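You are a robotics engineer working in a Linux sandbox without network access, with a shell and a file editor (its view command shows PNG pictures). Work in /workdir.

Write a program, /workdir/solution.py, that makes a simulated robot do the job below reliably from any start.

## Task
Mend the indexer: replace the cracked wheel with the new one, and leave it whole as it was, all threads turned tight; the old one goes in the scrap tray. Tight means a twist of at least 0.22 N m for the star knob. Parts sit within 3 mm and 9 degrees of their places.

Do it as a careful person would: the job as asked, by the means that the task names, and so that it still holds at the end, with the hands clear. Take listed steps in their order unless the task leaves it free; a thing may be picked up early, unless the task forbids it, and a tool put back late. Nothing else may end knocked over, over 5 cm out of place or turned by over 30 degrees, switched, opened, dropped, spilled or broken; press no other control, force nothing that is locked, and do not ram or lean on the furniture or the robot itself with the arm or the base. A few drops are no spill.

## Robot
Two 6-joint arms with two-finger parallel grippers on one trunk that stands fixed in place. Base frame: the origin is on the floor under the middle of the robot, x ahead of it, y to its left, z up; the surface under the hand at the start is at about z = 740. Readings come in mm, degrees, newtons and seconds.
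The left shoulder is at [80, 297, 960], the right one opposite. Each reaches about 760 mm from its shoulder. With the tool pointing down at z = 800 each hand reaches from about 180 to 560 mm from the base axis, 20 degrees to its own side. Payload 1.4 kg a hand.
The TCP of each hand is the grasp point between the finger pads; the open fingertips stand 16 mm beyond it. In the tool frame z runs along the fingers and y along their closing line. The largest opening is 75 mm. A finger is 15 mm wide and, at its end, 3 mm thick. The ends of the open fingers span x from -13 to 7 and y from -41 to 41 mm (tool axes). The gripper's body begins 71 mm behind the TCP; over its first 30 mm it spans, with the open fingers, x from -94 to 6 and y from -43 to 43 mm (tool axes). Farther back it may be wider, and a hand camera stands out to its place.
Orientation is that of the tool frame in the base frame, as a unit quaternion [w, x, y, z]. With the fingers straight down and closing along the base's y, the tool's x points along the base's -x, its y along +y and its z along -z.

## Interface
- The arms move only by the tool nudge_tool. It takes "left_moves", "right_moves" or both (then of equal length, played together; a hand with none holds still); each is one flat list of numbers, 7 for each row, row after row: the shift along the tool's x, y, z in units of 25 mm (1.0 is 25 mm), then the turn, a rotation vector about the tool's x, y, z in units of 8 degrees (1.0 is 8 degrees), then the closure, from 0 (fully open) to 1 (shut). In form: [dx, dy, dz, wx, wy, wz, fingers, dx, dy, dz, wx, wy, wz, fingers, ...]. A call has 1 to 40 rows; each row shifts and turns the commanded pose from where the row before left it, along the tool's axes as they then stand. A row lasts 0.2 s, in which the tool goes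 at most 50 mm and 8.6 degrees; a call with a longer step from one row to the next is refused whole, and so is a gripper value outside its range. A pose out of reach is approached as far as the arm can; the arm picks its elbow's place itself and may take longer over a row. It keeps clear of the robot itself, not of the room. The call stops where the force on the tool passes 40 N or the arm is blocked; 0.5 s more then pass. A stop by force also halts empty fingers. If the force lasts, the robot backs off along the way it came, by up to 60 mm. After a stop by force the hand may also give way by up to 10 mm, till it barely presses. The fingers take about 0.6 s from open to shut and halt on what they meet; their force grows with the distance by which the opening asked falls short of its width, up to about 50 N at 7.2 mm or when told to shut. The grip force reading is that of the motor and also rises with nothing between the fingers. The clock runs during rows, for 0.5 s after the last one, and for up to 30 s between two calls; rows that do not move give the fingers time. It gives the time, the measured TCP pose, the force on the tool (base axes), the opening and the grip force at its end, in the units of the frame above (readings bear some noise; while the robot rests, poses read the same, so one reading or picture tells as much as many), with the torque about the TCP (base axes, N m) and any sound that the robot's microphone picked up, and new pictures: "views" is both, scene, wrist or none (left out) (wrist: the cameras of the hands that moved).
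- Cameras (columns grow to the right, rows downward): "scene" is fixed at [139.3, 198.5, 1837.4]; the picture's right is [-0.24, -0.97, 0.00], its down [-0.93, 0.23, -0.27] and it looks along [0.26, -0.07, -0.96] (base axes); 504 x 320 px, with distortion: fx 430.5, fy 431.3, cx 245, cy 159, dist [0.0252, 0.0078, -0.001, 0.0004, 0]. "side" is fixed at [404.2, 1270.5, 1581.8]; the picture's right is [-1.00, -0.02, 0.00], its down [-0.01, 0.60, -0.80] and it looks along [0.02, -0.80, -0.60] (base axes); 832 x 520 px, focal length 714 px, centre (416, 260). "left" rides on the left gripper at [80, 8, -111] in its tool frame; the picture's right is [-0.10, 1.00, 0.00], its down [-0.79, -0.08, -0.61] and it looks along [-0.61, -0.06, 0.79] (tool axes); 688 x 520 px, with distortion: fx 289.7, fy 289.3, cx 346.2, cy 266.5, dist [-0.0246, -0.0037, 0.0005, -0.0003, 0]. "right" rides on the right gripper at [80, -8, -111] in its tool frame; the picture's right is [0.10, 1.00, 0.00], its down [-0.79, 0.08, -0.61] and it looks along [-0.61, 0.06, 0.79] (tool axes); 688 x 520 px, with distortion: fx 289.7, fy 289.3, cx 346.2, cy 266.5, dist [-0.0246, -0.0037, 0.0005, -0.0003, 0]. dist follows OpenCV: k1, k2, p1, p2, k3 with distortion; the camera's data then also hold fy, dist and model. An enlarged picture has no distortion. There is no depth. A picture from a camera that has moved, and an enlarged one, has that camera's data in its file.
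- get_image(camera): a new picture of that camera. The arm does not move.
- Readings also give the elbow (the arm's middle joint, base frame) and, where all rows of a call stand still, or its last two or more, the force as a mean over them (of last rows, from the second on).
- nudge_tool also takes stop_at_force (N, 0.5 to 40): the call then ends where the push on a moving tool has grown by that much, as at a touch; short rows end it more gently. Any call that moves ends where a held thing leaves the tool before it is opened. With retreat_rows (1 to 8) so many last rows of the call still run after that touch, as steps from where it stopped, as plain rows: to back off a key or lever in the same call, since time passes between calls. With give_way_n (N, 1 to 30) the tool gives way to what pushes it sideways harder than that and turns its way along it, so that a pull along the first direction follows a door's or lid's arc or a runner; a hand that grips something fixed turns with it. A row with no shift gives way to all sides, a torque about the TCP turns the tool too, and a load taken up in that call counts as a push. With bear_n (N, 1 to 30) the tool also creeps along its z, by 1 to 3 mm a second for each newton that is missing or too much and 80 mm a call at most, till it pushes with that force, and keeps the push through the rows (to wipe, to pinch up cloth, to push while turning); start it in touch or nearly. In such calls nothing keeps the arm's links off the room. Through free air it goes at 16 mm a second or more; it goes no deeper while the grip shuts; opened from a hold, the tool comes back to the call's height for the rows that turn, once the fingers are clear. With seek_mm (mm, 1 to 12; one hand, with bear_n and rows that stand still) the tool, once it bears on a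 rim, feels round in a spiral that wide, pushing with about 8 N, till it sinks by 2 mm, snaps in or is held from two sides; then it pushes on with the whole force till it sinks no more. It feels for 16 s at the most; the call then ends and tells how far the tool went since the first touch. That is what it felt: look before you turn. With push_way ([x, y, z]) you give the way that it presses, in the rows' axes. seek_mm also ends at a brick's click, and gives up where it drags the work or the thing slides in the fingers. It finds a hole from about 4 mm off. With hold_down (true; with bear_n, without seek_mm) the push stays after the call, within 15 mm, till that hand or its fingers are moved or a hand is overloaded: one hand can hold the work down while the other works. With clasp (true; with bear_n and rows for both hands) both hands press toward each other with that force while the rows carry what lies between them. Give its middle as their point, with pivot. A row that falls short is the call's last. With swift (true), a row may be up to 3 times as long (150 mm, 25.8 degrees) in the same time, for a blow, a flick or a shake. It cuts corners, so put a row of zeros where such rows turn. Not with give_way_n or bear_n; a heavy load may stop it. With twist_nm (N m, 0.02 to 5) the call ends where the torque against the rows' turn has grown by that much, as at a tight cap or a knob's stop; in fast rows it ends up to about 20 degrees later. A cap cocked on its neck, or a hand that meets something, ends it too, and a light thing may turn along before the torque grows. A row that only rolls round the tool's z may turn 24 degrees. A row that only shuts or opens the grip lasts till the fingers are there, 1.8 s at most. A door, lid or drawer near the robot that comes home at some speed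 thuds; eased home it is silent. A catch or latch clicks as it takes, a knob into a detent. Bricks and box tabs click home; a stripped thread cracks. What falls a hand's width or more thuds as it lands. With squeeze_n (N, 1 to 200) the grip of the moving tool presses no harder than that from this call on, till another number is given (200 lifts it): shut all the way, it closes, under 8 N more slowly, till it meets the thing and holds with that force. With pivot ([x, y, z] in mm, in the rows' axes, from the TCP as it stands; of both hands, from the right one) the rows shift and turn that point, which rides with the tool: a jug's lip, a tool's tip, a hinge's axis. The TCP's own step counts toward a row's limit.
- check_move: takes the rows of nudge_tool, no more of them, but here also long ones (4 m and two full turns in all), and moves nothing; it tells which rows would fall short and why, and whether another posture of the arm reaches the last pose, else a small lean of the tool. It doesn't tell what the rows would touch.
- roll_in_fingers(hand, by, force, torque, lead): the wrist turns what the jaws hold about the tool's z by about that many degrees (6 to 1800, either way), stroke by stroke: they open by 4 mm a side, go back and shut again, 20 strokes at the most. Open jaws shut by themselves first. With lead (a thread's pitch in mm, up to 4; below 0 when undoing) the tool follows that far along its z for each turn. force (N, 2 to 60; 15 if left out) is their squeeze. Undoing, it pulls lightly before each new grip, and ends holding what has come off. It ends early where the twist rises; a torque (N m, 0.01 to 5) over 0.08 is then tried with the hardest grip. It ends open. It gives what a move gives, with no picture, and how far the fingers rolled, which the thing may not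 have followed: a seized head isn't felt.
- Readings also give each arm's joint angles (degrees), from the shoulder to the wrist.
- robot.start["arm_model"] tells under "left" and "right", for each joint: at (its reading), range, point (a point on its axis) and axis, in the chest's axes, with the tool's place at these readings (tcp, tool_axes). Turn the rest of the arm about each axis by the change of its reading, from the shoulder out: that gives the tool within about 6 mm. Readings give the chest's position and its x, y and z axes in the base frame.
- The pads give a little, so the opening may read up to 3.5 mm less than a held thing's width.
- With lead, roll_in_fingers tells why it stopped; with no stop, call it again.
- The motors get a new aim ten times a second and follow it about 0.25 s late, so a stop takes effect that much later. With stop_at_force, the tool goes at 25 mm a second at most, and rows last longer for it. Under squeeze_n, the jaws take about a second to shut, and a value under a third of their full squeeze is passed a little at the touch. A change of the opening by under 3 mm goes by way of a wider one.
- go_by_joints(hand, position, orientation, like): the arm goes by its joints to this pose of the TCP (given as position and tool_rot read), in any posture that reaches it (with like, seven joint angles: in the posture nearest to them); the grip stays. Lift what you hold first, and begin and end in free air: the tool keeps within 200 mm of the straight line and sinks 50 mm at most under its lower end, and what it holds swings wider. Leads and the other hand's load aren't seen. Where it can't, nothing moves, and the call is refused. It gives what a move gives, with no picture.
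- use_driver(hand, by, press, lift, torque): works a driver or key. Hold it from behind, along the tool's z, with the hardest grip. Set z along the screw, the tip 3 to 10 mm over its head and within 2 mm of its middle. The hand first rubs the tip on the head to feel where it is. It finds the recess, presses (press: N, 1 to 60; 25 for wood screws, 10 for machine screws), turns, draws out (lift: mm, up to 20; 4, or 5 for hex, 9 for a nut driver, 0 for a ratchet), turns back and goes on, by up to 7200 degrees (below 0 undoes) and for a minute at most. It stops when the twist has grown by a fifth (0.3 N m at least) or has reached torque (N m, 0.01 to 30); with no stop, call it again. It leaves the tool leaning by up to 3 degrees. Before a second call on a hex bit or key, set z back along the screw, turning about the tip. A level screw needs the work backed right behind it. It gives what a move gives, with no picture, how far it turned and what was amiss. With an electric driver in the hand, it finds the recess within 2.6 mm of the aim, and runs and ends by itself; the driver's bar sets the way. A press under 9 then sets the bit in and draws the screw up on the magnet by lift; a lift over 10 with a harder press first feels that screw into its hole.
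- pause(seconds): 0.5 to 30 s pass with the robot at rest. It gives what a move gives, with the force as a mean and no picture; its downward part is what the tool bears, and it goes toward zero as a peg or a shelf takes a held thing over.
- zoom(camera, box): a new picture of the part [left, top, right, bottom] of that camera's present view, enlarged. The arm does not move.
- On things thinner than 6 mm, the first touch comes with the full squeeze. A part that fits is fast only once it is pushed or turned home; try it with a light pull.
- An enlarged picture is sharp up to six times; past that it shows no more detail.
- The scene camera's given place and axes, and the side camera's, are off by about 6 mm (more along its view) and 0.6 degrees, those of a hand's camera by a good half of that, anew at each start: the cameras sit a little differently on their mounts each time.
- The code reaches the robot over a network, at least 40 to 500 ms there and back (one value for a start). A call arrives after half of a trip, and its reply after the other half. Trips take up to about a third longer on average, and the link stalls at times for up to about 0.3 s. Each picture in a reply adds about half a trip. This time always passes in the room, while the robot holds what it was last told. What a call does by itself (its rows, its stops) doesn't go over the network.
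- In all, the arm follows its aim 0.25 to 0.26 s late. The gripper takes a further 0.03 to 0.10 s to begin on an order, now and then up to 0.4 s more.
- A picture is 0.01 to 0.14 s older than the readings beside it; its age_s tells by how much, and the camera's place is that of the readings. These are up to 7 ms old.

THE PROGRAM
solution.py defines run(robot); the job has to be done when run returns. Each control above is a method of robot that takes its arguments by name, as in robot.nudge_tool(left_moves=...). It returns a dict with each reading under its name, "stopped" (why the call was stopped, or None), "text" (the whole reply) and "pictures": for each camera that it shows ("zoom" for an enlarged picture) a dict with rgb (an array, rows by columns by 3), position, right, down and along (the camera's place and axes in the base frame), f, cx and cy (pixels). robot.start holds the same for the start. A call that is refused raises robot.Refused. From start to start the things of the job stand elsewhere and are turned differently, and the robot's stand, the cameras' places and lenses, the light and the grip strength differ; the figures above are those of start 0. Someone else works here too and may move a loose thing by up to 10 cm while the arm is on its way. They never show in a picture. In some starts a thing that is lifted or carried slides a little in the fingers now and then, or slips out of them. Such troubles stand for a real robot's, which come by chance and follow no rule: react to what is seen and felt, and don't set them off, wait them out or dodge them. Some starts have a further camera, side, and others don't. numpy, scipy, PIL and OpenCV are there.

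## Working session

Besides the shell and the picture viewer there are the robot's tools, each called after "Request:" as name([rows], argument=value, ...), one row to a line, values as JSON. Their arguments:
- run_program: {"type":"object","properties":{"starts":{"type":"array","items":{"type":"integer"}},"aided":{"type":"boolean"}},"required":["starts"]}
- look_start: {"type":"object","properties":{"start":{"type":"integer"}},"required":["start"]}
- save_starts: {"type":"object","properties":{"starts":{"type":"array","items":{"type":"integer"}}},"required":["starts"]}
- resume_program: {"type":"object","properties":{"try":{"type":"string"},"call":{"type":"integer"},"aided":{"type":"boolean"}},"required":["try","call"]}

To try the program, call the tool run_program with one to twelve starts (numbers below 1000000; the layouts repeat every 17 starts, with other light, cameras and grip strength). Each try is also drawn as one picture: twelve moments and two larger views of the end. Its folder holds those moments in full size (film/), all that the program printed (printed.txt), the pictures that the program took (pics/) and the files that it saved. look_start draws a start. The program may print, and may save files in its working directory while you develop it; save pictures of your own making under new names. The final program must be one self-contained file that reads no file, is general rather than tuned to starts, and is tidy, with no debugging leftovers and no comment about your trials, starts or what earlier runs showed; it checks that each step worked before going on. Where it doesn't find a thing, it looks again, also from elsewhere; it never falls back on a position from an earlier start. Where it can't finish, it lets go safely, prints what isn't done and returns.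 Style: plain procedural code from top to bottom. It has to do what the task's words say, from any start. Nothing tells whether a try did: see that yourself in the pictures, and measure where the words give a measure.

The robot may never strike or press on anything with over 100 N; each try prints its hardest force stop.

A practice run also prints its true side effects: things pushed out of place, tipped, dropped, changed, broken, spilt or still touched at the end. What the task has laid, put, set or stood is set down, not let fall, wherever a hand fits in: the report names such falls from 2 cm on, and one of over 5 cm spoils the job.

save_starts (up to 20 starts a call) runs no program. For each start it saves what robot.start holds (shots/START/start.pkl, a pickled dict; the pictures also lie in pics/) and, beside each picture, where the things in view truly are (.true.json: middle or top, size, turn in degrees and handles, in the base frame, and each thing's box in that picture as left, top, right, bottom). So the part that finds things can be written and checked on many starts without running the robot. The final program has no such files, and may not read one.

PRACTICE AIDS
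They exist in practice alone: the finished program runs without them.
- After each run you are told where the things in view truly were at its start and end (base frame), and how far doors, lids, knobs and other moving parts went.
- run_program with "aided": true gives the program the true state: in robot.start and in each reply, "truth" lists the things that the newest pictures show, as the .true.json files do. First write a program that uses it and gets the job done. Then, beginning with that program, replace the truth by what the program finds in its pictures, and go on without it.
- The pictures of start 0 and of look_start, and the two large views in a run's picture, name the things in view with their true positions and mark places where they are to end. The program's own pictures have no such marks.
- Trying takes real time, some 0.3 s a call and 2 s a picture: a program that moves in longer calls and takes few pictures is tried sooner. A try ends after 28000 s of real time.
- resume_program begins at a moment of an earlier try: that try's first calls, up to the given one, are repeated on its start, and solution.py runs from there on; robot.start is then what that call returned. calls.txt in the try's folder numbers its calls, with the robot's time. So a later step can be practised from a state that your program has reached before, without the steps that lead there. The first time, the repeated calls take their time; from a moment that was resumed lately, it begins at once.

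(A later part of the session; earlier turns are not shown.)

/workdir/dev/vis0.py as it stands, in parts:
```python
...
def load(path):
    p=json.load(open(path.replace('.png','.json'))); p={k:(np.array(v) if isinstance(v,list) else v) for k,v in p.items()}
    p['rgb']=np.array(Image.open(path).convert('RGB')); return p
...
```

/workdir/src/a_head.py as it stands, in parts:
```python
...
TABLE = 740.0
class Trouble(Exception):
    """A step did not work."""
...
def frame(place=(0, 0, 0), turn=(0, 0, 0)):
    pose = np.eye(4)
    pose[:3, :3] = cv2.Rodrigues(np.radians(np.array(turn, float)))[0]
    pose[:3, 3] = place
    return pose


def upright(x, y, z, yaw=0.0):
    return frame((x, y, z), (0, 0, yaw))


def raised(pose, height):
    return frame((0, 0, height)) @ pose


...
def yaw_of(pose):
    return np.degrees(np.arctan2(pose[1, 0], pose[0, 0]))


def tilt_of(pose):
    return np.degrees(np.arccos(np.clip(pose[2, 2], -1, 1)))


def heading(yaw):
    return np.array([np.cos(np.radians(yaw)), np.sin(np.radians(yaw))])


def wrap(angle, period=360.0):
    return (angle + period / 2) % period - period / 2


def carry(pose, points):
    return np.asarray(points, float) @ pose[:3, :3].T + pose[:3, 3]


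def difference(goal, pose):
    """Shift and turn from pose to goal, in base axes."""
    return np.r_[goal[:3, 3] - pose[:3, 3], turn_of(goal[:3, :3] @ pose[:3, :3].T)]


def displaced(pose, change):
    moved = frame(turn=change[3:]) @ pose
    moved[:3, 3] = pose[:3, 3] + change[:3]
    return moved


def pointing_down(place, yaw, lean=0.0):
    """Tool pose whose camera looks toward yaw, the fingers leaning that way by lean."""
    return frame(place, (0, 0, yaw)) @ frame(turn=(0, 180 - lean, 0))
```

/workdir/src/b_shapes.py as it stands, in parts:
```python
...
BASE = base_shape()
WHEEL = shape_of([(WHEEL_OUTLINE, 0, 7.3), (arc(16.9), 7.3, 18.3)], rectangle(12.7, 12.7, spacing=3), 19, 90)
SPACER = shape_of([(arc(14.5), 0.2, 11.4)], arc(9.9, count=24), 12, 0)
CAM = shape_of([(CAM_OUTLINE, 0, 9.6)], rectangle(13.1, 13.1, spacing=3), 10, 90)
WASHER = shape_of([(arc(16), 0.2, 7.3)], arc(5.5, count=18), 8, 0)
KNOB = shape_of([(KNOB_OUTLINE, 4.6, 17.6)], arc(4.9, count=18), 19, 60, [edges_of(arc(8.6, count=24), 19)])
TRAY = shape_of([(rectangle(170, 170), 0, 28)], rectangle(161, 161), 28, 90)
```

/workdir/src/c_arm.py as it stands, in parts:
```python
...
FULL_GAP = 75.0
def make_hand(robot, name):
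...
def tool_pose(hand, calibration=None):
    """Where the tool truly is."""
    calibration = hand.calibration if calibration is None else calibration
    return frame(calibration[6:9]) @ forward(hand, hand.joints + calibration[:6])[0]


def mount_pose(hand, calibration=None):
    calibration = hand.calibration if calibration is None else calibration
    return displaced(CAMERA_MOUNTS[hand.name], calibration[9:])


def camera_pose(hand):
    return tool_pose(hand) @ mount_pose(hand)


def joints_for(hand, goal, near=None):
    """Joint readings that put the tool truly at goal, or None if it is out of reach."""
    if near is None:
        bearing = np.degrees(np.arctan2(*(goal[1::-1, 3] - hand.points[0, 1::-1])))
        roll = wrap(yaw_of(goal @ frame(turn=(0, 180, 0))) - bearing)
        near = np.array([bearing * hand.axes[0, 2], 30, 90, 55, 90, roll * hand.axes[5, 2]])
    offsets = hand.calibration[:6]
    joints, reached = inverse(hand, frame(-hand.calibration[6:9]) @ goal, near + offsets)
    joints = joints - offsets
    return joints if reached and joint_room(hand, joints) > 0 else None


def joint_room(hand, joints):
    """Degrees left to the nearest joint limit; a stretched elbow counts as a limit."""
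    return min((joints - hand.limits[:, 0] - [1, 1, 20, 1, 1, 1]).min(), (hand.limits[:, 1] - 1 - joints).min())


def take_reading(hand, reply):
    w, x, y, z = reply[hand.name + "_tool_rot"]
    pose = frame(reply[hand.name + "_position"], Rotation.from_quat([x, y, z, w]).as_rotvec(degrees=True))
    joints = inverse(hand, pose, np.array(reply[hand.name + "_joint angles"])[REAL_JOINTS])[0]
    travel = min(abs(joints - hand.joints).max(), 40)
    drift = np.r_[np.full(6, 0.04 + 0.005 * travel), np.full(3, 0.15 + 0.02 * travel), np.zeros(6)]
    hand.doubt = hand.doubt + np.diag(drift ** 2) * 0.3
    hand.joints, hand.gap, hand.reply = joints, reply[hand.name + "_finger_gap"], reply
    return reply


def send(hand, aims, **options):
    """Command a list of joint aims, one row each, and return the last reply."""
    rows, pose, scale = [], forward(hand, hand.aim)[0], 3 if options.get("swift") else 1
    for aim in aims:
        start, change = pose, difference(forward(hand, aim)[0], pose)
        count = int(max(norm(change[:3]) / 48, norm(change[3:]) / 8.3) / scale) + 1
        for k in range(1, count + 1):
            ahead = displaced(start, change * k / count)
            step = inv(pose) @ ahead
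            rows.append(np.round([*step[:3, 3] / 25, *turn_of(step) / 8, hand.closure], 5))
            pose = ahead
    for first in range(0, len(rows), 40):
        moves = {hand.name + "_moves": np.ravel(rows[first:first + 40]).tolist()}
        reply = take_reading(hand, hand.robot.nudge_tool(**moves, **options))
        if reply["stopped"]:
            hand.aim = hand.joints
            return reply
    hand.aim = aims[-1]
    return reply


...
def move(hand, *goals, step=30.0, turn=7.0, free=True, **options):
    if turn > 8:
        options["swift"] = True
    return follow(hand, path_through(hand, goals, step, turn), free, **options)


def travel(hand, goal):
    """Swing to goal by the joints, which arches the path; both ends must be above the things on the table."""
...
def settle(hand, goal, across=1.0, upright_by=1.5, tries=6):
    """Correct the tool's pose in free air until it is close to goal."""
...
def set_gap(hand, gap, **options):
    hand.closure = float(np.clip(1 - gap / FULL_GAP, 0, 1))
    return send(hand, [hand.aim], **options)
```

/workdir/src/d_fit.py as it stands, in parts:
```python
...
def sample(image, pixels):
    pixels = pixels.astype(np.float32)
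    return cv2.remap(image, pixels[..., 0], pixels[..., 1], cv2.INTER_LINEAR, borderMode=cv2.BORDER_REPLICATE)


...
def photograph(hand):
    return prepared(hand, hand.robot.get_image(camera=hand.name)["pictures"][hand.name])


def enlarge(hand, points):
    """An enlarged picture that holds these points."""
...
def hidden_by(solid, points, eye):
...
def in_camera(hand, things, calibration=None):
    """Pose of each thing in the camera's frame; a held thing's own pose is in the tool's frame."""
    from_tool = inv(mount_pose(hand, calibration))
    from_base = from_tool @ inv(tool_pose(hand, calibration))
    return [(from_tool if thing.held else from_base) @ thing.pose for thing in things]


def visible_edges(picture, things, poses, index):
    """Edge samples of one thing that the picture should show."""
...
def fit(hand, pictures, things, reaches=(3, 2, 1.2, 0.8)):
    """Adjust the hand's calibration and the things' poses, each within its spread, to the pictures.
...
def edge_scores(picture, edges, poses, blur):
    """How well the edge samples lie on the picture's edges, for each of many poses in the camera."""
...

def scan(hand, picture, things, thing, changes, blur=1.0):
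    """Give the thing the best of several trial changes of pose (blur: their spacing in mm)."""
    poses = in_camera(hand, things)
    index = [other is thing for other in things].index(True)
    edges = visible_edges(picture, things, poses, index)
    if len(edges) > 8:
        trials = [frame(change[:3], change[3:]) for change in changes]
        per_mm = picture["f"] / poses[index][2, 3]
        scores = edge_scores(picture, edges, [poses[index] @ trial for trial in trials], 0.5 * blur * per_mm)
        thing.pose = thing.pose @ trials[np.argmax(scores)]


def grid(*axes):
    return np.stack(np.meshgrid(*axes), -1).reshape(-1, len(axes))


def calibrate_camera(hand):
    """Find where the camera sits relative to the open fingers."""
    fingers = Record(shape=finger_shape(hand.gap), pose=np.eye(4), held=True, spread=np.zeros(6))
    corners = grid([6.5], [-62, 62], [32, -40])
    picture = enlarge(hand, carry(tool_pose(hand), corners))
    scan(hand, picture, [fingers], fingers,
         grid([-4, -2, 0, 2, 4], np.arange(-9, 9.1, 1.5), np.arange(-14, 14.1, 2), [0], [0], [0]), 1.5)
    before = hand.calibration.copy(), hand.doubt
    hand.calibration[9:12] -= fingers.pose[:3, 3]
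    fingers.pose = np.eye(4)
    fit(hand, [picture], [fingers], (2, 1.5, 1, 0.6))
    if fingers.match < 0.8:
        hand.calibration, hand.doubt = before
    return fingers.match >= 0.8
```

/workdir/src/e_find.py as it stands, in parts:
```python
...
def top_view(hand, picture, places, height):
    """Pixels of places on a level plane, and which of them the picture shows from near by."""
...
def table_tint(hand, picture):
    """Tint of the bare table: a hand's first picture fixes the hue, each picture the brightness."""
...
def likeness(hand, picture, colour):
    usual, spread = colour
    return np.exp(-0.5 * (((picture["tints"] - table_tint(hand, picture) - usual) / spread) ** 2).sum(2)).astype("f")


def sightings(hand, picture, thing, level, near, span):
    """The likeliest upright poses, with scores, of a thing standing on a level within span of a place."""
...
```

```bash
cd /workdir; python3 - <<'E'
s=open('src/d_fit.py').read()
a=s.index('def scan('); b=s.index('def grid('); c=s.index('def calibrate_camera')
s=s[:a]+'''def grid(*axes):
    return np.stack(np.meshgrid(*axes), -1).reshape(-1, len(axes))


def spaced(span, step):
    return step * np.arange(-(span // step), span // step + 1)


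def scan(hand, picture, things, changes, spacing):
    """Give the first thing the best of several trial changes: along the tool's axes if held, else its own."""
    thing, poses = things[0], in_camera(hand, things)
    edges = visible_edges(picture, things, poses, 0)
    if len(edges) > 8:
        steps = [frame(change[:3], change[3:]) for change in changes]
        trials = [step @ thing.pose if thing.held else thing.pose @ step for step in steps]
        viewer = poses[0] @ inv(thing.pose)
        blur = 0.5 * spacing * picture["f"] / poses[0][2, 3]
        thing.pose = trials[np.argmax(edge_scores(picture, edges, [viewer @ trial for trial in trials], blur))]


def realign(hand, picture, things, span, spacing, rolls=(0,)):
    """Coarsely shift and roll the calibration so that the things that are not held line up with the picture."""
    poses, edges = in_camera(hand, things), []
    for k, thing in enumerate(things):
        if not thing.held:
            own = visible_edges(picture, things, poses, k)
            edges.append(np.c_[carry(thing.pose, own[:, :3]), own[:, 3:] @ thing.pose[:3, :3].T])
    edges = np.vstack(edges)
    if len(edges) > 20:
        trials = np.tile(hand.calibration, (len(rolls), 1))
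        trials[:, 5] += rolls
        views = [inv(tool_pose(hand, trial) @ mount_pose(hand)) for trial in trials]
        shifts = grid(spaced(span, spacing), spaced(span, spacing), [0])
        blur = 0.6 * spacing * picture["f"] / carry(views[0], edges[:, :3])[:, 2].mean()
        scores = edge_scores(picture, edges[::2], [view @ frame(-shift) for view in views for shift in shifts], blur)
        roll, shift = divmod(np.argmax(scores), len(shifts))
        hand.calibration = trials[roll]
        if norm(shifts[shift]) > spacing:
            hand.calibration[6:9] += shifts[shift]


'''+s[c:]
s=s.replace('''    scan(hand, picture, [fingers], fingers,
         grid([-4, -2, 0, 2, 4], np.arange(-9, 9.1, 1.5), np.arange(-14, 14.1, 2), [0], [0], [0]), 1.5)
''','''    scan(hand, picture, [fingers], grid(spaced(6, 2), spaced(9, 1.5), spaced(14, 2), [0], [0], [0]), 1.5)
''')
open('src/d_fit.py','w').write(s)
s=open('src/c_arm.py').read()
s=s.replace('''    """Degrees left to the nearest joint limit; a stretched elbow counts as a limit."""
    return min((joints - hand.limits[:, 0] - [1, 1, 20, 1, 1, 1]).min(), (hand.limits[:, 1] - 1 - joints).min())
''','''    """Degrees left to the nearest joint limit; a stretched elbow counts as a limit."""
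    return min((joints - hand.limits[:, 0] - 1).min(), (hand.limits[:, 1] - 1 - joints).min(), (joints[2] - 14) / 3)


def room_at(hand, goal):
    joints = joints_for(hand, goal)
    return -1.0 if joints is None else joint_room(hand, joints)


def within_reach(hand, goal):
    """The goal, drawn toward the arm's stand as far as is needed to reach it."""
    inward = hand.points[0, :2] - goal[:2, 3]
    for back in range(0, 300, 10):
        pose = frame((*inward * back / norm(inward), 0)) @ goal
        if room_at(hand, pose) > 1:
            return pose
    raise Trouble(f"the {hand.name} hand cannot get near {goal[:3, 3].round()}")
''')
s=s.replace('''        bearing = np.degrees(np.arctan2(*(goal[1::-1, 3] - hand.points[0, 1::-1])))
        roll = wrap(yaw_of(goal @ frame(turn=(0, 180, 0))) - bearing)
''','''        bearing = bearing_of(hand, goal[:2, 3])
        roll = wrap(facing(goal) - bearing)
''')
s=s.replace('''def joints_for(''','''def bearing_of(hand, place):
    return np.degrees(np.arctan2(place[1] - hand.points[0, 1], place[0] - hand.points[0, 0]))


def joints_for(''')
s=s.replace('''    drift = np.r_[np.full(6, 0.04 + 0.005 * travel), np.full(3, 0.15 + 0.02 * travel), np.zeros(6)]
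    hand.doubt = hand.doubt + np.diag(drift ** 2) * 0.3
''','''    drift = np.r_[np.full(6, 0.03 + 0.005 * swing), np.full(3, 0.15 + 0.02 * swing), np.zeros(6)]
    hand.doubt = hand.doubt + np.diag(drift ** 2)
''').replace("    travel = min(abs(joints","    swing = min(abs(joints")
s=s.replace('''        if reply["stopped"]:
            hand.aim = hand.joints
            return reply
    hand.aim = aims[-1]
    return reply
''','''        hand.aim = hand.joints if reply["stopped"] else aims[-1]
        if reply["stopped"]:
            break
    if hand.load and hand.gap < hand.load.width - 8:
        raise Trouble(f"the {disown(hand).name} slipped out of the {hand.name} hand")
    return reply


def disown(hand):
    """Note that the hand's load is no longer in it."""
    part, hand.load = hand.load, None
    part.pose, part.held = tool_pose(hand) @ part.pose, False
    return part
''')
open('src/c_arm.py','w').write(s)
s=open('src/a_head.py').read()
s=s.replace('''    return frame(place, (0, 0, yaw)) @ frame(turn=(0, 180 - lean, 0))
''','''    return frame(place, (0, 0, yaw)) @ frame(turn=(0, 180 - lean, 0))


def facing(tool):
    return np.degrees(np.arctan2(-tool[1, 0], -tool[0, 0]))


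def levelled(pose):
    return upright(*pose[:3, 3], yaw_of(pose))
''')
open('src/a_head.py','w').write(s)
E
cat > src/f_bench.py <<'E'
# ---------------------------------------------------------------- what is on the bench

STUD_TOP = 133.0
CLEAR = TABLE + 174.0  # at this height of the TCP, fingers and load pass over the stud
STEADY = np.array([0.3, 0.3, 0.4, 0.2, 0.2, 1.0])
SEATED = np.array([1.0, 1.0, 3.0, 1.0, 1.0, 4.0])
LOOSE = np.array([8.0, 8.0, 4.0, 0.3, 0.3, 6.0])
ASKEW = np.array([8.0, 8.0, 15.0, 10.0, 10.0, 8.0])
GRIPPED = np.array([2.0, 2.0, 2.0, 2.5, 2.5, 3.0])


def make_thing(name, shape, colour=None, seat=0.0, width=0.0, grip=0.0, flats=15.0):
    """seat: its height on the shaft; it is gripped across width, the TCP at height grip, every flats degrees."""
    return Record(name=name, shape=shape, colour=colour, seat=seat, width=width, grip=grip, flats=flats,
                  pose=None, held=False, spread=np.zeros(6), match=0.0, seen=0)


def make_bench(robot):
    cracked = make_thing("cracked wheel", WHEEL, TAN, 50, 34, 22.5)
    new = make_thing("new wheel", WHEEL, WHITE, 50, 34, 22.5)
    kept = [make_thing("spacer", SPACER, GREY, 69, 29, 16), make_thing("pocket wheel", WHEEL, PURPLE, 81, 34, 22.5),
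            make_thing("timing cam", CAM, GREEN, 100, 48, 15, 90), make_thing("washer", WASHER, BRASS, 110, 32, 15),
            make_thing("star knob", KNOB, BLACK, 118, 38, 19, 60)]
    return Record(left=make_hand(robot, "left"), right=make_hand(robot, "right"),
                  base=make_thing("indexer", BASE), tray=make_thing("scrap tray", TRAY, RED),
                  cracked=cracked, new=new, kept=kept, knob=kept[-1], stack=[cracked, *kept],
                  bare=np.zeros(CELLS.shape[:2], bool), pale=np.zeros(CELLS.shape[:2], bool), off_board=None)


def placed(hand, thing):
    return tool_pose(hand) @ thing.pose if thing.held else thing.pose


def off_shaft(bench, pose):
    return norm(pose[:2, 3] - bench.base.pose[:2, 3])


def indexer(bench, without=None):
    """The base and the parts that are seated on it; the knob is left out, as its turn is not fixed."""
    seated = [part for part in bench.stack if part is not without and part is not bench.knob]
    for part in seated:
        part.pose, part.spread = raised(bench.base.pose, part.seat), STEADY
    return [bench.base, *seated]


def lying_about(bench):
    things = [bench.tray, bench.cracked, bench.new, *bench.kept]
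    return [thing for thing in things
            if thing.pose is not None and not thing.held and all(thing is not part for part in bench.stack)]


def chart(bench, hand, picture):
    """Note from a picture where the table is bare, and where a big pale board, the leaflet, stands."""
    pixels, shown = top_view(hand, picture, CELLS, TABLE)
    hidden = np.zeros(shown.shape, np.uint8)
    for thing in indexer(bench) + ([hand.load] if hand.load else []):
        back = inv(placed(hand, thing))
        points, eye = carry(back, np.insert(CELLS[shown], 2, TABLE, axis=1)), (back @ camera_pose(hand))[:3, 3]
        for solid in thing.shape.solids:
            hidden[shown] |= hidden_by(solid, points, eye)
    shown &= cv2.dilate(hidden, np.ones((7, 7))) == 0
    tints = (sample(picture["tints"], pixels) - table_tint(hand, picture))[shown]
    bench.bare[shown] = (norm(tints[:, :2], axis=1) < 0.085) & (tints[:, 2] < 0.35)
    bench.pale[shown] = ~bench.bare[shown] & (norm(tints[:, :2], axis=1) < 0.4) & (tints[:, 2] > -0.1)
    board = cv2.morphologyEx(bench.pale.astype(np.uint8), cv2.MORPH_CLOSE, np.ones((5, 5)))
    board = cv2.morphologyEx(board, cv2.MORPH_OPEN, np.ones((15, 15)))
    board[CELLS[..., 0] < bench.base.pose[0, 3] + 100] = 0
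    bench.off_board = CELL * (cv2.distanceTransform(1 - board, cv2.DIST_L2, 3).clip(0, 99)
                              - cv2.distanceTransform(board, cv2.DIST_L2, 3))


def look(bench, hand, thing, spread):
    """Fit a thing, with the indexer if it is near, to new pictures, and return the thing's pose in the room."""
    pose, shape = placed(hand, thing), thing.shape
    others = indexer(bench, thing) if off_shaft(bench, pose) < 50 else []
    things, reach = [thing, *others], max(shape.radius + 14, 32)
    pictures = [enlarge(hand, carry(pose, grid([-reach, reach], [-reach, reach], [0, shape.height]))), photograph(hand)]
    thing.spread = spread * [1, 1, 1, 1, 1, shape.period > 0]
    if others:
        realign(hand, pictures[1], things, 9, 1.5)
    first = thing.pose
    fit(hand, pictures, things)
    if thing.match < 0.75:
        before = thing.pose, thing.match, thing.seen
        thing.pose = first
        if thing.held:
            scan(hand, pictures[0], things, grid(spaced(8, 2), [0], spaced(10, 2), [0], spaced(25, 5), [0]), 2.5)
        else:
            yaws = spaced(shape.period / 2, 6)
            slack = np.minimum(1.2 * spread, 10)
            scan(hand, pictures[0], things, grid(*[spaced(s, 2) for s in slack[:2]], [0], [0], [0], yaws), 2.5)
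        fit(hand, pictures, things, (4, 3, 2, 1.2, 0.8))
        if thing.match < before[1]:
            thing.pose, thing.match, thing.seen = before
    if others and bench.base.match < 0.45:
        raise Trouble("the indexer is not seen where it should be")
    return placed(hand, thing)


def recognised(thing):
    return thing.match > 0.55 and thing.seen > 30


def lookout(hand, bearing, radius=310.0):
    return pointing_down((*hand.points[0, :2] + radius * heading(bearing), TABLE + 225), bearing)


def over(hand, tool):
    return within_reach(hand, raised(tool, max(CLEAR - tool[2, 3], 0)))


def rise(hand):
    """Go straight up until fingers and load clear everything."""
    for _ in range(3):
        tool = tool_pose(hand)
        if tool[2, 3] > CLEAR - 7:
            return
        low = tool[2, 3] < CLEAR - 50
        way = [within_reach(hand, raised(tool, 30))] if low else []
        move(hand, *way, over(hand, tool), step=10 if hand.load else 20)
    if tool_pose(hand)[2, 3] < CLEAR - 12:
        raise Trouble(f"the {hand.name} hand does not come up")


def go_over(hand, tool):
    rise(hand)
    travel(hand, over(hand, tool))


def stand_by(hand):
    go_over(hand, lookout(hand, 20 * np.sign(hand.points[0, 1]), 270))


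def lock_on(bench, hand, picture):
    """Calibrate a hand on the indexer from a rough start."""
    things = indexer(bench)
    before = hand.calibration.copy(), hand.doubt
    realign(hand, picture, things, 39, 3, (-5, -2.5, 0, 2.5, 5))
    fit(hand, [picture], things, (8, 6, 4, 3, 2, 1.2))
    if bench.base.match > 0.6 and bench.base.seen > 40:
        return True
    hand.calibration, hand.doubt = before
    return False


def sight_indexer(bench, hand):
    """Look for the pocket wheel, and round it for the orange sensor, which tells how the indexer is turned."""
    picture, wheel = photograph(hand), bench.kept[1]
    orange = likeness(hand, picture, ORANGE)
    for score, pose in sightings(hand, picture, wheel, TABLE + wheel.seat, tool_pose(hand)[:2, 3], 330):
        turned = [raised(pose, -wheel.seat) @ upright(0, 0, 0, 90 * k) for k in range(4)]
        patches = [carry(base, grid(spaced(18, 2), 66 + spaced(14, 2), [110]))[None, :, :2] for base in turned]
        shares = [sample(orange, top_view(hand, picture, patch, TABLE + 110)[0]).mean() for patch in patches]
        if score > 0.25 and max(shares) > 0.08:
            bench.base.pose, bench.base.spread = turned[np.argmax(shares)], np.array([15, 15, 0, 0, 0, 5.0])
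            if lock_on(bench, hand, picture):
                return True
    return False


def find_indexer(bench):
    hand = bench.left
    views = [lookout(hand, bearing, radius) for radius in (310, 380, 240) for bearing in (-35, -10, -58, 15, -80, 40)]
    for view in views:
        go_over(hand, view)
        if not hand.calibrated:
            hand.calibrated = calibrate_camera(hand)
        if hand.calibrated and sight_indexer(bench, hand):
            break
    else:
        raise Trouble("the indexer was not found")
    place = bench.base.pose[:3, 3]
    for turn, spread in ((-45, [6, 6, 0, 0, 0, 2.0]), (45, [0.0] * 6)):
        go_over(hand, pointing_down(place + [0, 0, 195], bearing_of(hand, place) + turn))
        bench.base.spread = np.array(spread)
        if not lock_on(bench, hand, photograph(hand)):
            raise Trouble("the indexer was not recognised from near by")


def survey(bench):
    """Chart the table, and note roughly where the new wheel and the scrap tray are."""
    hand, best = bench.left, {}
    for bearing in (-60, -32, -4, 24, 52):
        go_over(hand, lookout(hand, bearing))
        picture = photograph(hand)
        chart(bench, hand, picture)
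        for thing in (bench.new, bench.tray):
            score, pose = sightings(hand, picture, thing, TABLE, tool_pose(hand)[:2, 3], 330)[0]
            if score > best.get(thing.name, 0.45 if thing is bench.new else 0.15):
                best[thing.name], thing.pose = score, pose


def wake(bench, hand):
    """Calibrate the second hand when it is first needed."""
    bearing = bearing_of(hand, bench.base.pose[:2, 3])
    for turn in (0, -18, 18, -36, 36):
        if not hand.calibrated:
            go_over(hand, lookout(hand, bearing + turn, 370))
            set_gap(hand, FULL_GAP)
            hand.calibrated = calibrate_camera(hand) and lock_on(bench, hand, photograph(hand))
    if not hand.calibrated:
        raise Trouble(f"the {hand.name} hand could not be calibrated")


def sight(bench, hand, thing):
    """Look for a thing in what the hand's camera shows, on the table and on each level of the indexer."""
    picture, last = photograph(hand), thing.pose
    found = sightings(hand, picture, thing, TABLE + 2, tool_pose(hand)[:2, 3], 300)
    if thing is not bench.tray and off_shaft(bench, tool_pose(hand)) < 250:
        top = indexer(bench, thing)[-1]
        for level in {13.0, 44.0, top.seat + top.shape.height if top.seat else 50.0, 108.0}:
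            found += sightings(hand, picture, thing, TABLE + level, bench.base.pose[:2, 3], 100)
    for score, pose in sorted(found, key=lambda sighting: -sighting[0])[:4]:
        for spread in (LOOSE, ASKEW) if score > 0.35 else ():
            before = hand.calibration.copy(), hand.doubt
            thing.pose = pose
            look(bench, hand, thing, spread)
            if recognised(thing) and abs(thing.pose[2, 3] - pose[2, 3]) < 25:
                return True
            hand.calibration, hand.doubt = before
    thing.pose = last
    return False


def find(bench, hand, thing):
    """Find a thing that is not where it was: from where the hand is, from over its last place, then all round."""
    views = [lookout(hand, bearing * np.sign(hand.points[0, 1]), radius)
             for radius, bearings in ((320, range(-75, 76, 25)), (210, range(75, -76, -30)), (400, range(-60, 76, 25)))
             for bearing in bearings]
    if thing.pose is not None:
        place = thing.pose[:2, 3]
        views[:0] = [pointing_down((*place, CLEAR + 25), bearing_of(hand, place) + turn) for turn in (0, 75, -75)]
    for view in [None, *views]:
        if view is not None:
            go_over(hand, view)
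        if sight(bench, hand, thing):
            return
    raise Trouble(f"the {thing.name} was not found")


E
cat > src/g_handle.py <<'E'
# ---------------------------------------------------------------- planning grips

LEANS = (0, 8, 16, 24)
SQUEEZE = 35.0
OPENING = 18.0  # the open fingers are this much wider than the part


def hand_points(gap):
    """Points on the outside of the fingers, the gripper's body and the camera, in the tool's frame."""
    points = [grid(np.linspace(-95, 10, 11), spaced(66, 11), [-58]), grid(np.linspace(20, 105, 9), spaced(27, 9), [-88])]
    for z in np.linspace(13, -50, 9):
        back, thick = np.interp(-z, [-13, 14, 62], [-4, -33, -85]), np.interp(-z, [-13, 14, 62], [3.5, 8.5, 29])
        points.append(grid(np.linspace(back, 7, 7), np.outer([-1, 1], [gap / 2, gap / 2 + thick]).ravel(), [z]))
    return np.vstack(points)


def clearance(bench, part, tool):
    """Least distance from the opened hand to what stands round the part that it grips."""
    points = carry(tool, hand_points(part.width + OPENING))
    cells = ((points[None, :, :2] - CELLS[0, 0]) / CELL)
    least = max((sample(bench.off_board, cells)[0] + 0.5 * (points[:, 2] - TABLE)).min(), 4)
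    obstacles = [(bench.base.pose, solid) for solid in BASE.solids[:5]]
    if off_shaft(bench, tool) > 12:
        things = [thing for thing in lying_about(bench) + indexer(bench, part) if thing is not part]
        obstacles = [(thing.pose, solid) for thing in things for solid in thing.shape.solids
                     if not (thing is bench.tray and norm(thing.pose[:2, 3] - tool[:2, 3]) < 60)]
    for pose, solid in obstacles:
        own = carry(inv(pose), points)
        own = own[(own[:, 2] < solid.top + 20) & (norm(own[:, :2] - solid.outline.mean(0), axis=1) < 150)]
        for x, y, z in own:
            beside = -cv2.pointPolygonTest(solid.outline.astype(np.float32), (x, y), True)
            least = min(least, max(beside, 3 * (z - solid.top) + 3))
    return least


def strain(bench, hand, part, tool):
    """How awkward it is to hold a part with this tool pose; infinite if it cannot be done."""
    lift = CLEAR - tool[2, 3] if off_shaft(bench, tool) < 12 else 40
    room = room_at(hand, tool)
    if room > 2.5:
        room = min(room, room_at(hand, raised(tool, lift)) + 1)
    gap = clearance(bench, part, tool) if room > 2.5 else 0
    return np.inf if gap < 3 else max(10 - room, 0) + 0.6 * max(20 - gap, 0)


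def best_placing(bench, hand, part, in_tool, goals):
    """Of several (cost, pose) for a held part, the best, with the strain added to its cost."""
    best = np.inf, None
    for cost, goal in sorted(goals, key=lambda option: option[0]):
        if cost < best[0]:
            cost += strain(bench, hand, part, goal @ inv(in_tool))
            best = (cost, goal) if cost < best[0] else best
    return best


def any_turn(hand, place, in_tool):
    """Upright poses at a place; those cost least for which the wrist stays near its middle."""
    goals = [upright(*place, yaw) for yaw in range(0, 360, 15)]
    return [(abs(wrap(facing(goal @ inv(in_tool)) - bearing_of(hand, place))) / 40, goal) for goal in goals]


def seatings(bench, hand, part, in_tool):
    """The poses in which a part can sit on the shaft; its former one costs least."""
    seat = raised(bench.base.pose, part.seat)
    if part.shape.period != 90:
        return any_turn(hand, seat[:3, 3], in_tool)
    return [(5 * (k > 0 and part is not bench.new), seat @ upright(0, 0, 0, 90 * k)) for k in range(4)]


def grip_pose(part, yaw, lean):
    pose = part.pose if tilt_of(part.pose) > 4 else levelled(part.pose)
    return pose @ pointing_down((0, 0, part.grip + lean / 16), yaw, lean)


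def plan_grip(bench, hand, part, goals=None):
    """The best (yaw, lean) for gripping a part and taking it on to one of goals(in_tool), or None."""
    best, least = None, np.inf
    for lean in LEANS:
        tools = {yaw: grip_pose(part, yaw, lean) for yaw in np.arange(0, 360, part.flats)}
        for yaw, tool in tools.items():
            cost = 0.8 * lean + abs(wrap(facing(tool) - facing(tool_pose(hand)))) / 50
            if cost < least:
                cost += strain(bench, hand, part, tool)
            if cost < least and goals:
                in_tool = inv(tool) @ part.pose
                cost += best_placing(bench, hand, part, in_tool, goals(in_tool))[0]
            if cost < least:
                best, least = (yaw, lean), cost
    return best


def free_spot(bench, hand, part, cost):
    """A pose on the bare table for the held part, where the map of costs is low."""
    bare = bench.bare.copy()
    for thing in [bench.base, *lying_about(bench)]:
        own = carry(inv(thing.pose), np.insert(CELLS, 2, TABLE, axis=-1))[..., :2]
        outline = thing.shape.solids[0].outline
        bare &= (abs(own) > abs(outline).max(0) + 4).any(-1) | (norm(own, axis=-1) > thing.shape.radius + 4)
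    room = cv2.distanceTransform(bare.astype(np.uint8), cv2.DIST_L2, 5) * CELL - part.shape.radius
    cost = np.where(room > 16, cost + 3 * np.maximum(45 - room, 0), np.inf)
    cost += 2 * np.maximum(abs(norm(CELLS - hand.points[0, :2], axis=-1) - 340) - 90, 0)
    best = np.inf, None
    for _ in range(25):
        index = np.unravel_index(np.argmin(cost), cost.shape)
        if cost[index] >= best[0]:
            break
        awkward, goal = best_placing(bench, hand, part, part.pose, any_turn(hand, (*CELLS[index], TABLE), part.pose))
        best = min(best, (cost[index] + 10 * awkward, goal), key=lambda option: option[0])
        cost[norm(CELLS - CELLS[index], axis=-1) < 22] = np.inf
    if best[1] is None:
        raise Trouble(f"there is no room on the table for the {part.name}")
    return best[1]


# ---------------------------------------------------------------- picking and placing

def grasp(hand, part):
    set_gap(hand, 0, squeeze_n=SQUEEZE)
    if not -6 < hand.gap - part.width < 5:
        set_gap(hand, part.width + OPENING)
        raise Trouble(f"the fingers missed the {part.name}")
    hand.load, part.pose, part.held = part, inv(tool_pose(hand)) @ part.pose, True


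def let_go(hand):
    send(hand, [hand.joints])
    set_gap(hand, disown(hand).width + OPENING)


def pick(bench, hand, part, goals=None):
    """Go to a part, find it again if it has moved, grip it and lift it clear."""
    if part.pose is None or tilt_of(part.pose) > 40:
        find(bench, hand, part)
    for _ in range(4):
        grip = plan_grip(bench, hand, part, goals) or plan_grip(bench, hand, part)
        if grip is None:
            raise Trouble(f"the {hand.name} hand cannot get at the {part.name}")
        planned = grip_pose(part, *grip)
        on_shaft = off_shaft(bench, part.pose) < 6
        go_over(hand, planned)
        set_gap(hand, part.width + OPENING)
        move(hand, raised(planned, min(40, max(CLEAR - planned[2, 3], 25))), step=20)
        look(bench, hand, part, SEATED if on_shaft else LOOSE)
        if not recognised(part):
            find(bench, hand, part)
        miss = difference(grip_pose(part, *grip), planned)
        if norm(miss[:3]) < 15 and norm(miss[3:]) < 10 and norm(difference(planned, tool_pose(hand))[:2]) < 10:
            break
    else:
        raise Trouble(f"the {part.name} does not stay in one place")
    move(hand, raised(grip_pose(part, *grip), 20), step=12)
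    move(hand, raised(grip_pose(part, *grip), 5), step=6)
    look(bench, hand, part, SEATED)
    if not recognised(part):
        raise Trouble(f"the {part.name} is no longer between the fingers")
    settle(hand, grip_pose(part, *grip), 1.2, 1.0, 4)
    grasp(hand, part)
    lift(bench, hand, part)


def lift(bench, hand, part):
    bench.stack = [other for other in bench.stack if other is not part]
    rise(hand)
    check_load(bench, hand)


def check_load(bench, hand):
    pose = look(bench, hand, hand.load, GRIPPED)
    if not recognised(hand.load):
        raise Trouble(f"the {hand.load.name} is not seen well in the hand")
    return pose


def set_down(bench, hand, goal):
    """Lower the load until it bears on what is under it, let go, and see where it stands."""
    part = hand.load
    move(hand, raised(goal, 20) @ inv(part.pose), step=20)
    look(bench, hand, part, GRIPPED)
    move(hand, raised(goal, 2) @ inv(part.pose), step=6, free=False)
    for depth in range(2, 22, 4):
        height = tool_pose(hand)[2, 3]
        move(hand, raised(goal, -depth) @ inv(part.pose), step=5, free=False)
        if height - tool_pose(hand)[2, 3] < 1.8:
            break
    let_go(hand)
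    part.pose = upright(*part.pose[:2, 3], goal[2, 3], yaw_of(part.pose))
    move(hand, within_reach(hand, raised(tool_pose(hand), 35)), step=12)
    look(bench, hand, part, LOOSE)
    if not recognised(part):
        find(bench, hand, part)


def park(bench, hand, cost=None):
    """Set the load down on bare table: near the indexer, but leaving free what both hands reach."""
    part = hand.load
    if cost is None:
        cost = np.maximum(norm(CELLS - bench.base.pose[:2, 3], axis=-1), 170)
        cost += np.clip(600 - norm(CELLS - bench.right.points[0, :2], axis=-1), 0, 40) * 4
    goal = free_spot(bench, hand, part, cost)
    for _ in range(4):
        go_over(hand, goal @ inv(part.pose))
        chart(bench, hand, photograph(hand))
        if bench.bare[norm(CELLS - goal[:2, 3], axis=-1) < part.shape.radius + 10].mean() > 0.97:
            return set_down(bench, hand, goal)
        goal = free_spot(bench, hand, part, cost)
    raise Trouble(f"no bare place was found for the {part.name}")


def line_up(bench, hand, goal):
    """Bring the load to goal in free air, by eye."""
    for attempt in range(8):
        miss = difference(goal, check_load(bench, hand))
        slack = 1 + attempt / 8
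        if norm(miss[:2]) < 0.7 * slack and abs(miss[2]) < 2.5 and norm(miss[3:]) < 1.1 * slack:
            return
        settle(hand, goal @ inv(hand.load.pose), 0.5, 1.5, 3)
    raise Trouble(f"the {hand.load.name} could not be lined up with the shaft")


def slide_down(bench, hand, goal, slack, wiggles):
    """Push the load down the shaft to goal, with a wiggle if it sticks."""
    part = hand.load
    for attempt in range(wiggles + 1):
        if attempt:
            stuck = raised(goal, placed(hand, part)[2, 3] - goal[2, 3] - 4)
            turns = [(*heading(way) * 1.5 * attempt, 0, *heading(2 * way) * attempt, 2.5 * attempt * heading(3 * way)[1])
                     for way in range(0, 360, 30)]
            move(hand, *[displaced(stuck, np.array(turn)) @ inv(part.pose) for turn in turns], step=2, turn=3, free=False)
        move(hand, raised(goal, -3) @ inv(part.pose), step=5, free=False, stop_at_force=16)
        if check_load(bench, hand)[2, 3] - goal[2, 3] < slack:
            return
    raise Trouble(f"the {part.name} sticks on the shaft")


def thread_on(bench, hand, rest):
    """Take the load over the stud and down the shaft until its underside is at the height rest."""
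    part = hand.load
    goal = best_placing(bench, hand, part, part.pose, seatings(bench, hand, part, part.pose))[1]
    if goal is None:
        raise Trouble(f"the {part.name} is held so that it cannot be put on")
    foot = raised(goal, -part.seat)
    go_over(hand, raised(foot, STUD_TOP + 16) @ inv(part.pose))
    line_up(bench, hand, raised(foot, STUD_TOP + 5))
    slide_down(bench, hand, raised(foot, max(rest, 127)), 2.5, 1)
    if rest < 101:
        slide_down(bench, hand, raised(foot, 102), 2.5, 3)
    if rest < 120:
        slide_down(bench, hand, raised(foot, rest), 1.3, 3)


def is_seated(bench, part):
    miss = difference(raised(bench.base.pose, part.seat), part.pose)
    turned = abs(wrap(yaw_of(part.pose) - yaw_of(bench.base.pose), 90)) if part.shape.period == 90 else 0
    return recognised(part) and norm(miss[:2]) < 2.5 and abs(miss[2]) < 1.5 and tilt_of(part.pose) < 4 and turned < 6


E
cat > src/h_job.py <<'E'
# ---------------------------------------------------------------- the knob

PITCH = 1.25
THREAD = 8.0  # the knob rests on the start of the thread this far over its seat


def knob_height(bench, hand):
    return placed(hand, bench.knob)[2, 3] - TABLE - bench.knob.seat


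def roll_range(bench, hand, lean):
    """The widest run of directions that the tool can face on the knob, up to its top."""
    place = bench.base.pose[:3, 3] + [0, 0, bench.knob.seat + bench.knob.grip + THREAD + 8]
    runs, run = [(0, 0)], []
    for yaw in bearing_of(hand, place) + spaced(112, 8):
        run = [*run, yaw] if room_at(hand, pointing_down(place, yaw, lean)) > 2.5 else []
        runs += [(run[0], run[-1])] if run else []
    return max(runs, key=lambda ends: ends[1] - ends[0])


def on_axis(bench, height, yaw):
    return upright(*bench.base.pose[:2, 3], TABLE + bench.knob.seat + height, yaw)


def regrip_knob(bench, hand, way):
    """Swing the open hand back, grip the knob across its hollows, and return how far the wrist can then turn."""
    knob = bench.knob
    lean = next((lean for lean in LEANS if np.ptp(roll_range(bench, hand, lean)) > 170), LEANS[-1])
    start, end = roll_range(bench, hand, lean)[::way]
    for attempt in range(3):
        knob.pose = on_axis(bench, knob_height(bench, hand), yaw_of(knob.pose))
        yaw = start + way * (way * (yaw_of(knob.pose) - start + 4 * way) % 60 - 4)
        tool = grip_pose(knob, yaw - yaw_of(knob.pose), lean)
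        if attempt and norm(difference(tool, tool_pose(hand))) < 3:
            break
        if off_shaft(bench, tool_pose(hand)) > 8 or tool_pose(hand)[2, 3] > tool[2, 3] + 10:
            go_over(hand, tool)
            set_gap(hand, knob.width + OPENING + 2)
            move(hand, raised(tool, 27), step=12)
            look(bench, hand, knob, SEATED * [1, 1, 1, 1, 1, 4])
            move(hand, grip_pose(knob, yaw - yaw_of(knob.pose), lean), step=8)
        else:
            swing = (facing(tool_pose(hand)) - (start + end) / 2 + 180) % 360 - 180 + (start + end) / 2 - yaw
            move(hand, *[tool @ pointing_roll(tool, swing * share) for share in (0.75, 0.5, 0.25, 0)], turn=20)
        look(bench, hand, knob, SEATED * [1, 1, 1, 1, 1, 2])
        if not recognised(knob):
            raise Trouble("the knob is not seen between the fingers")
    grasp(hand, knob)
    return end - yaw
E
echo
```

```text
(no output)
```

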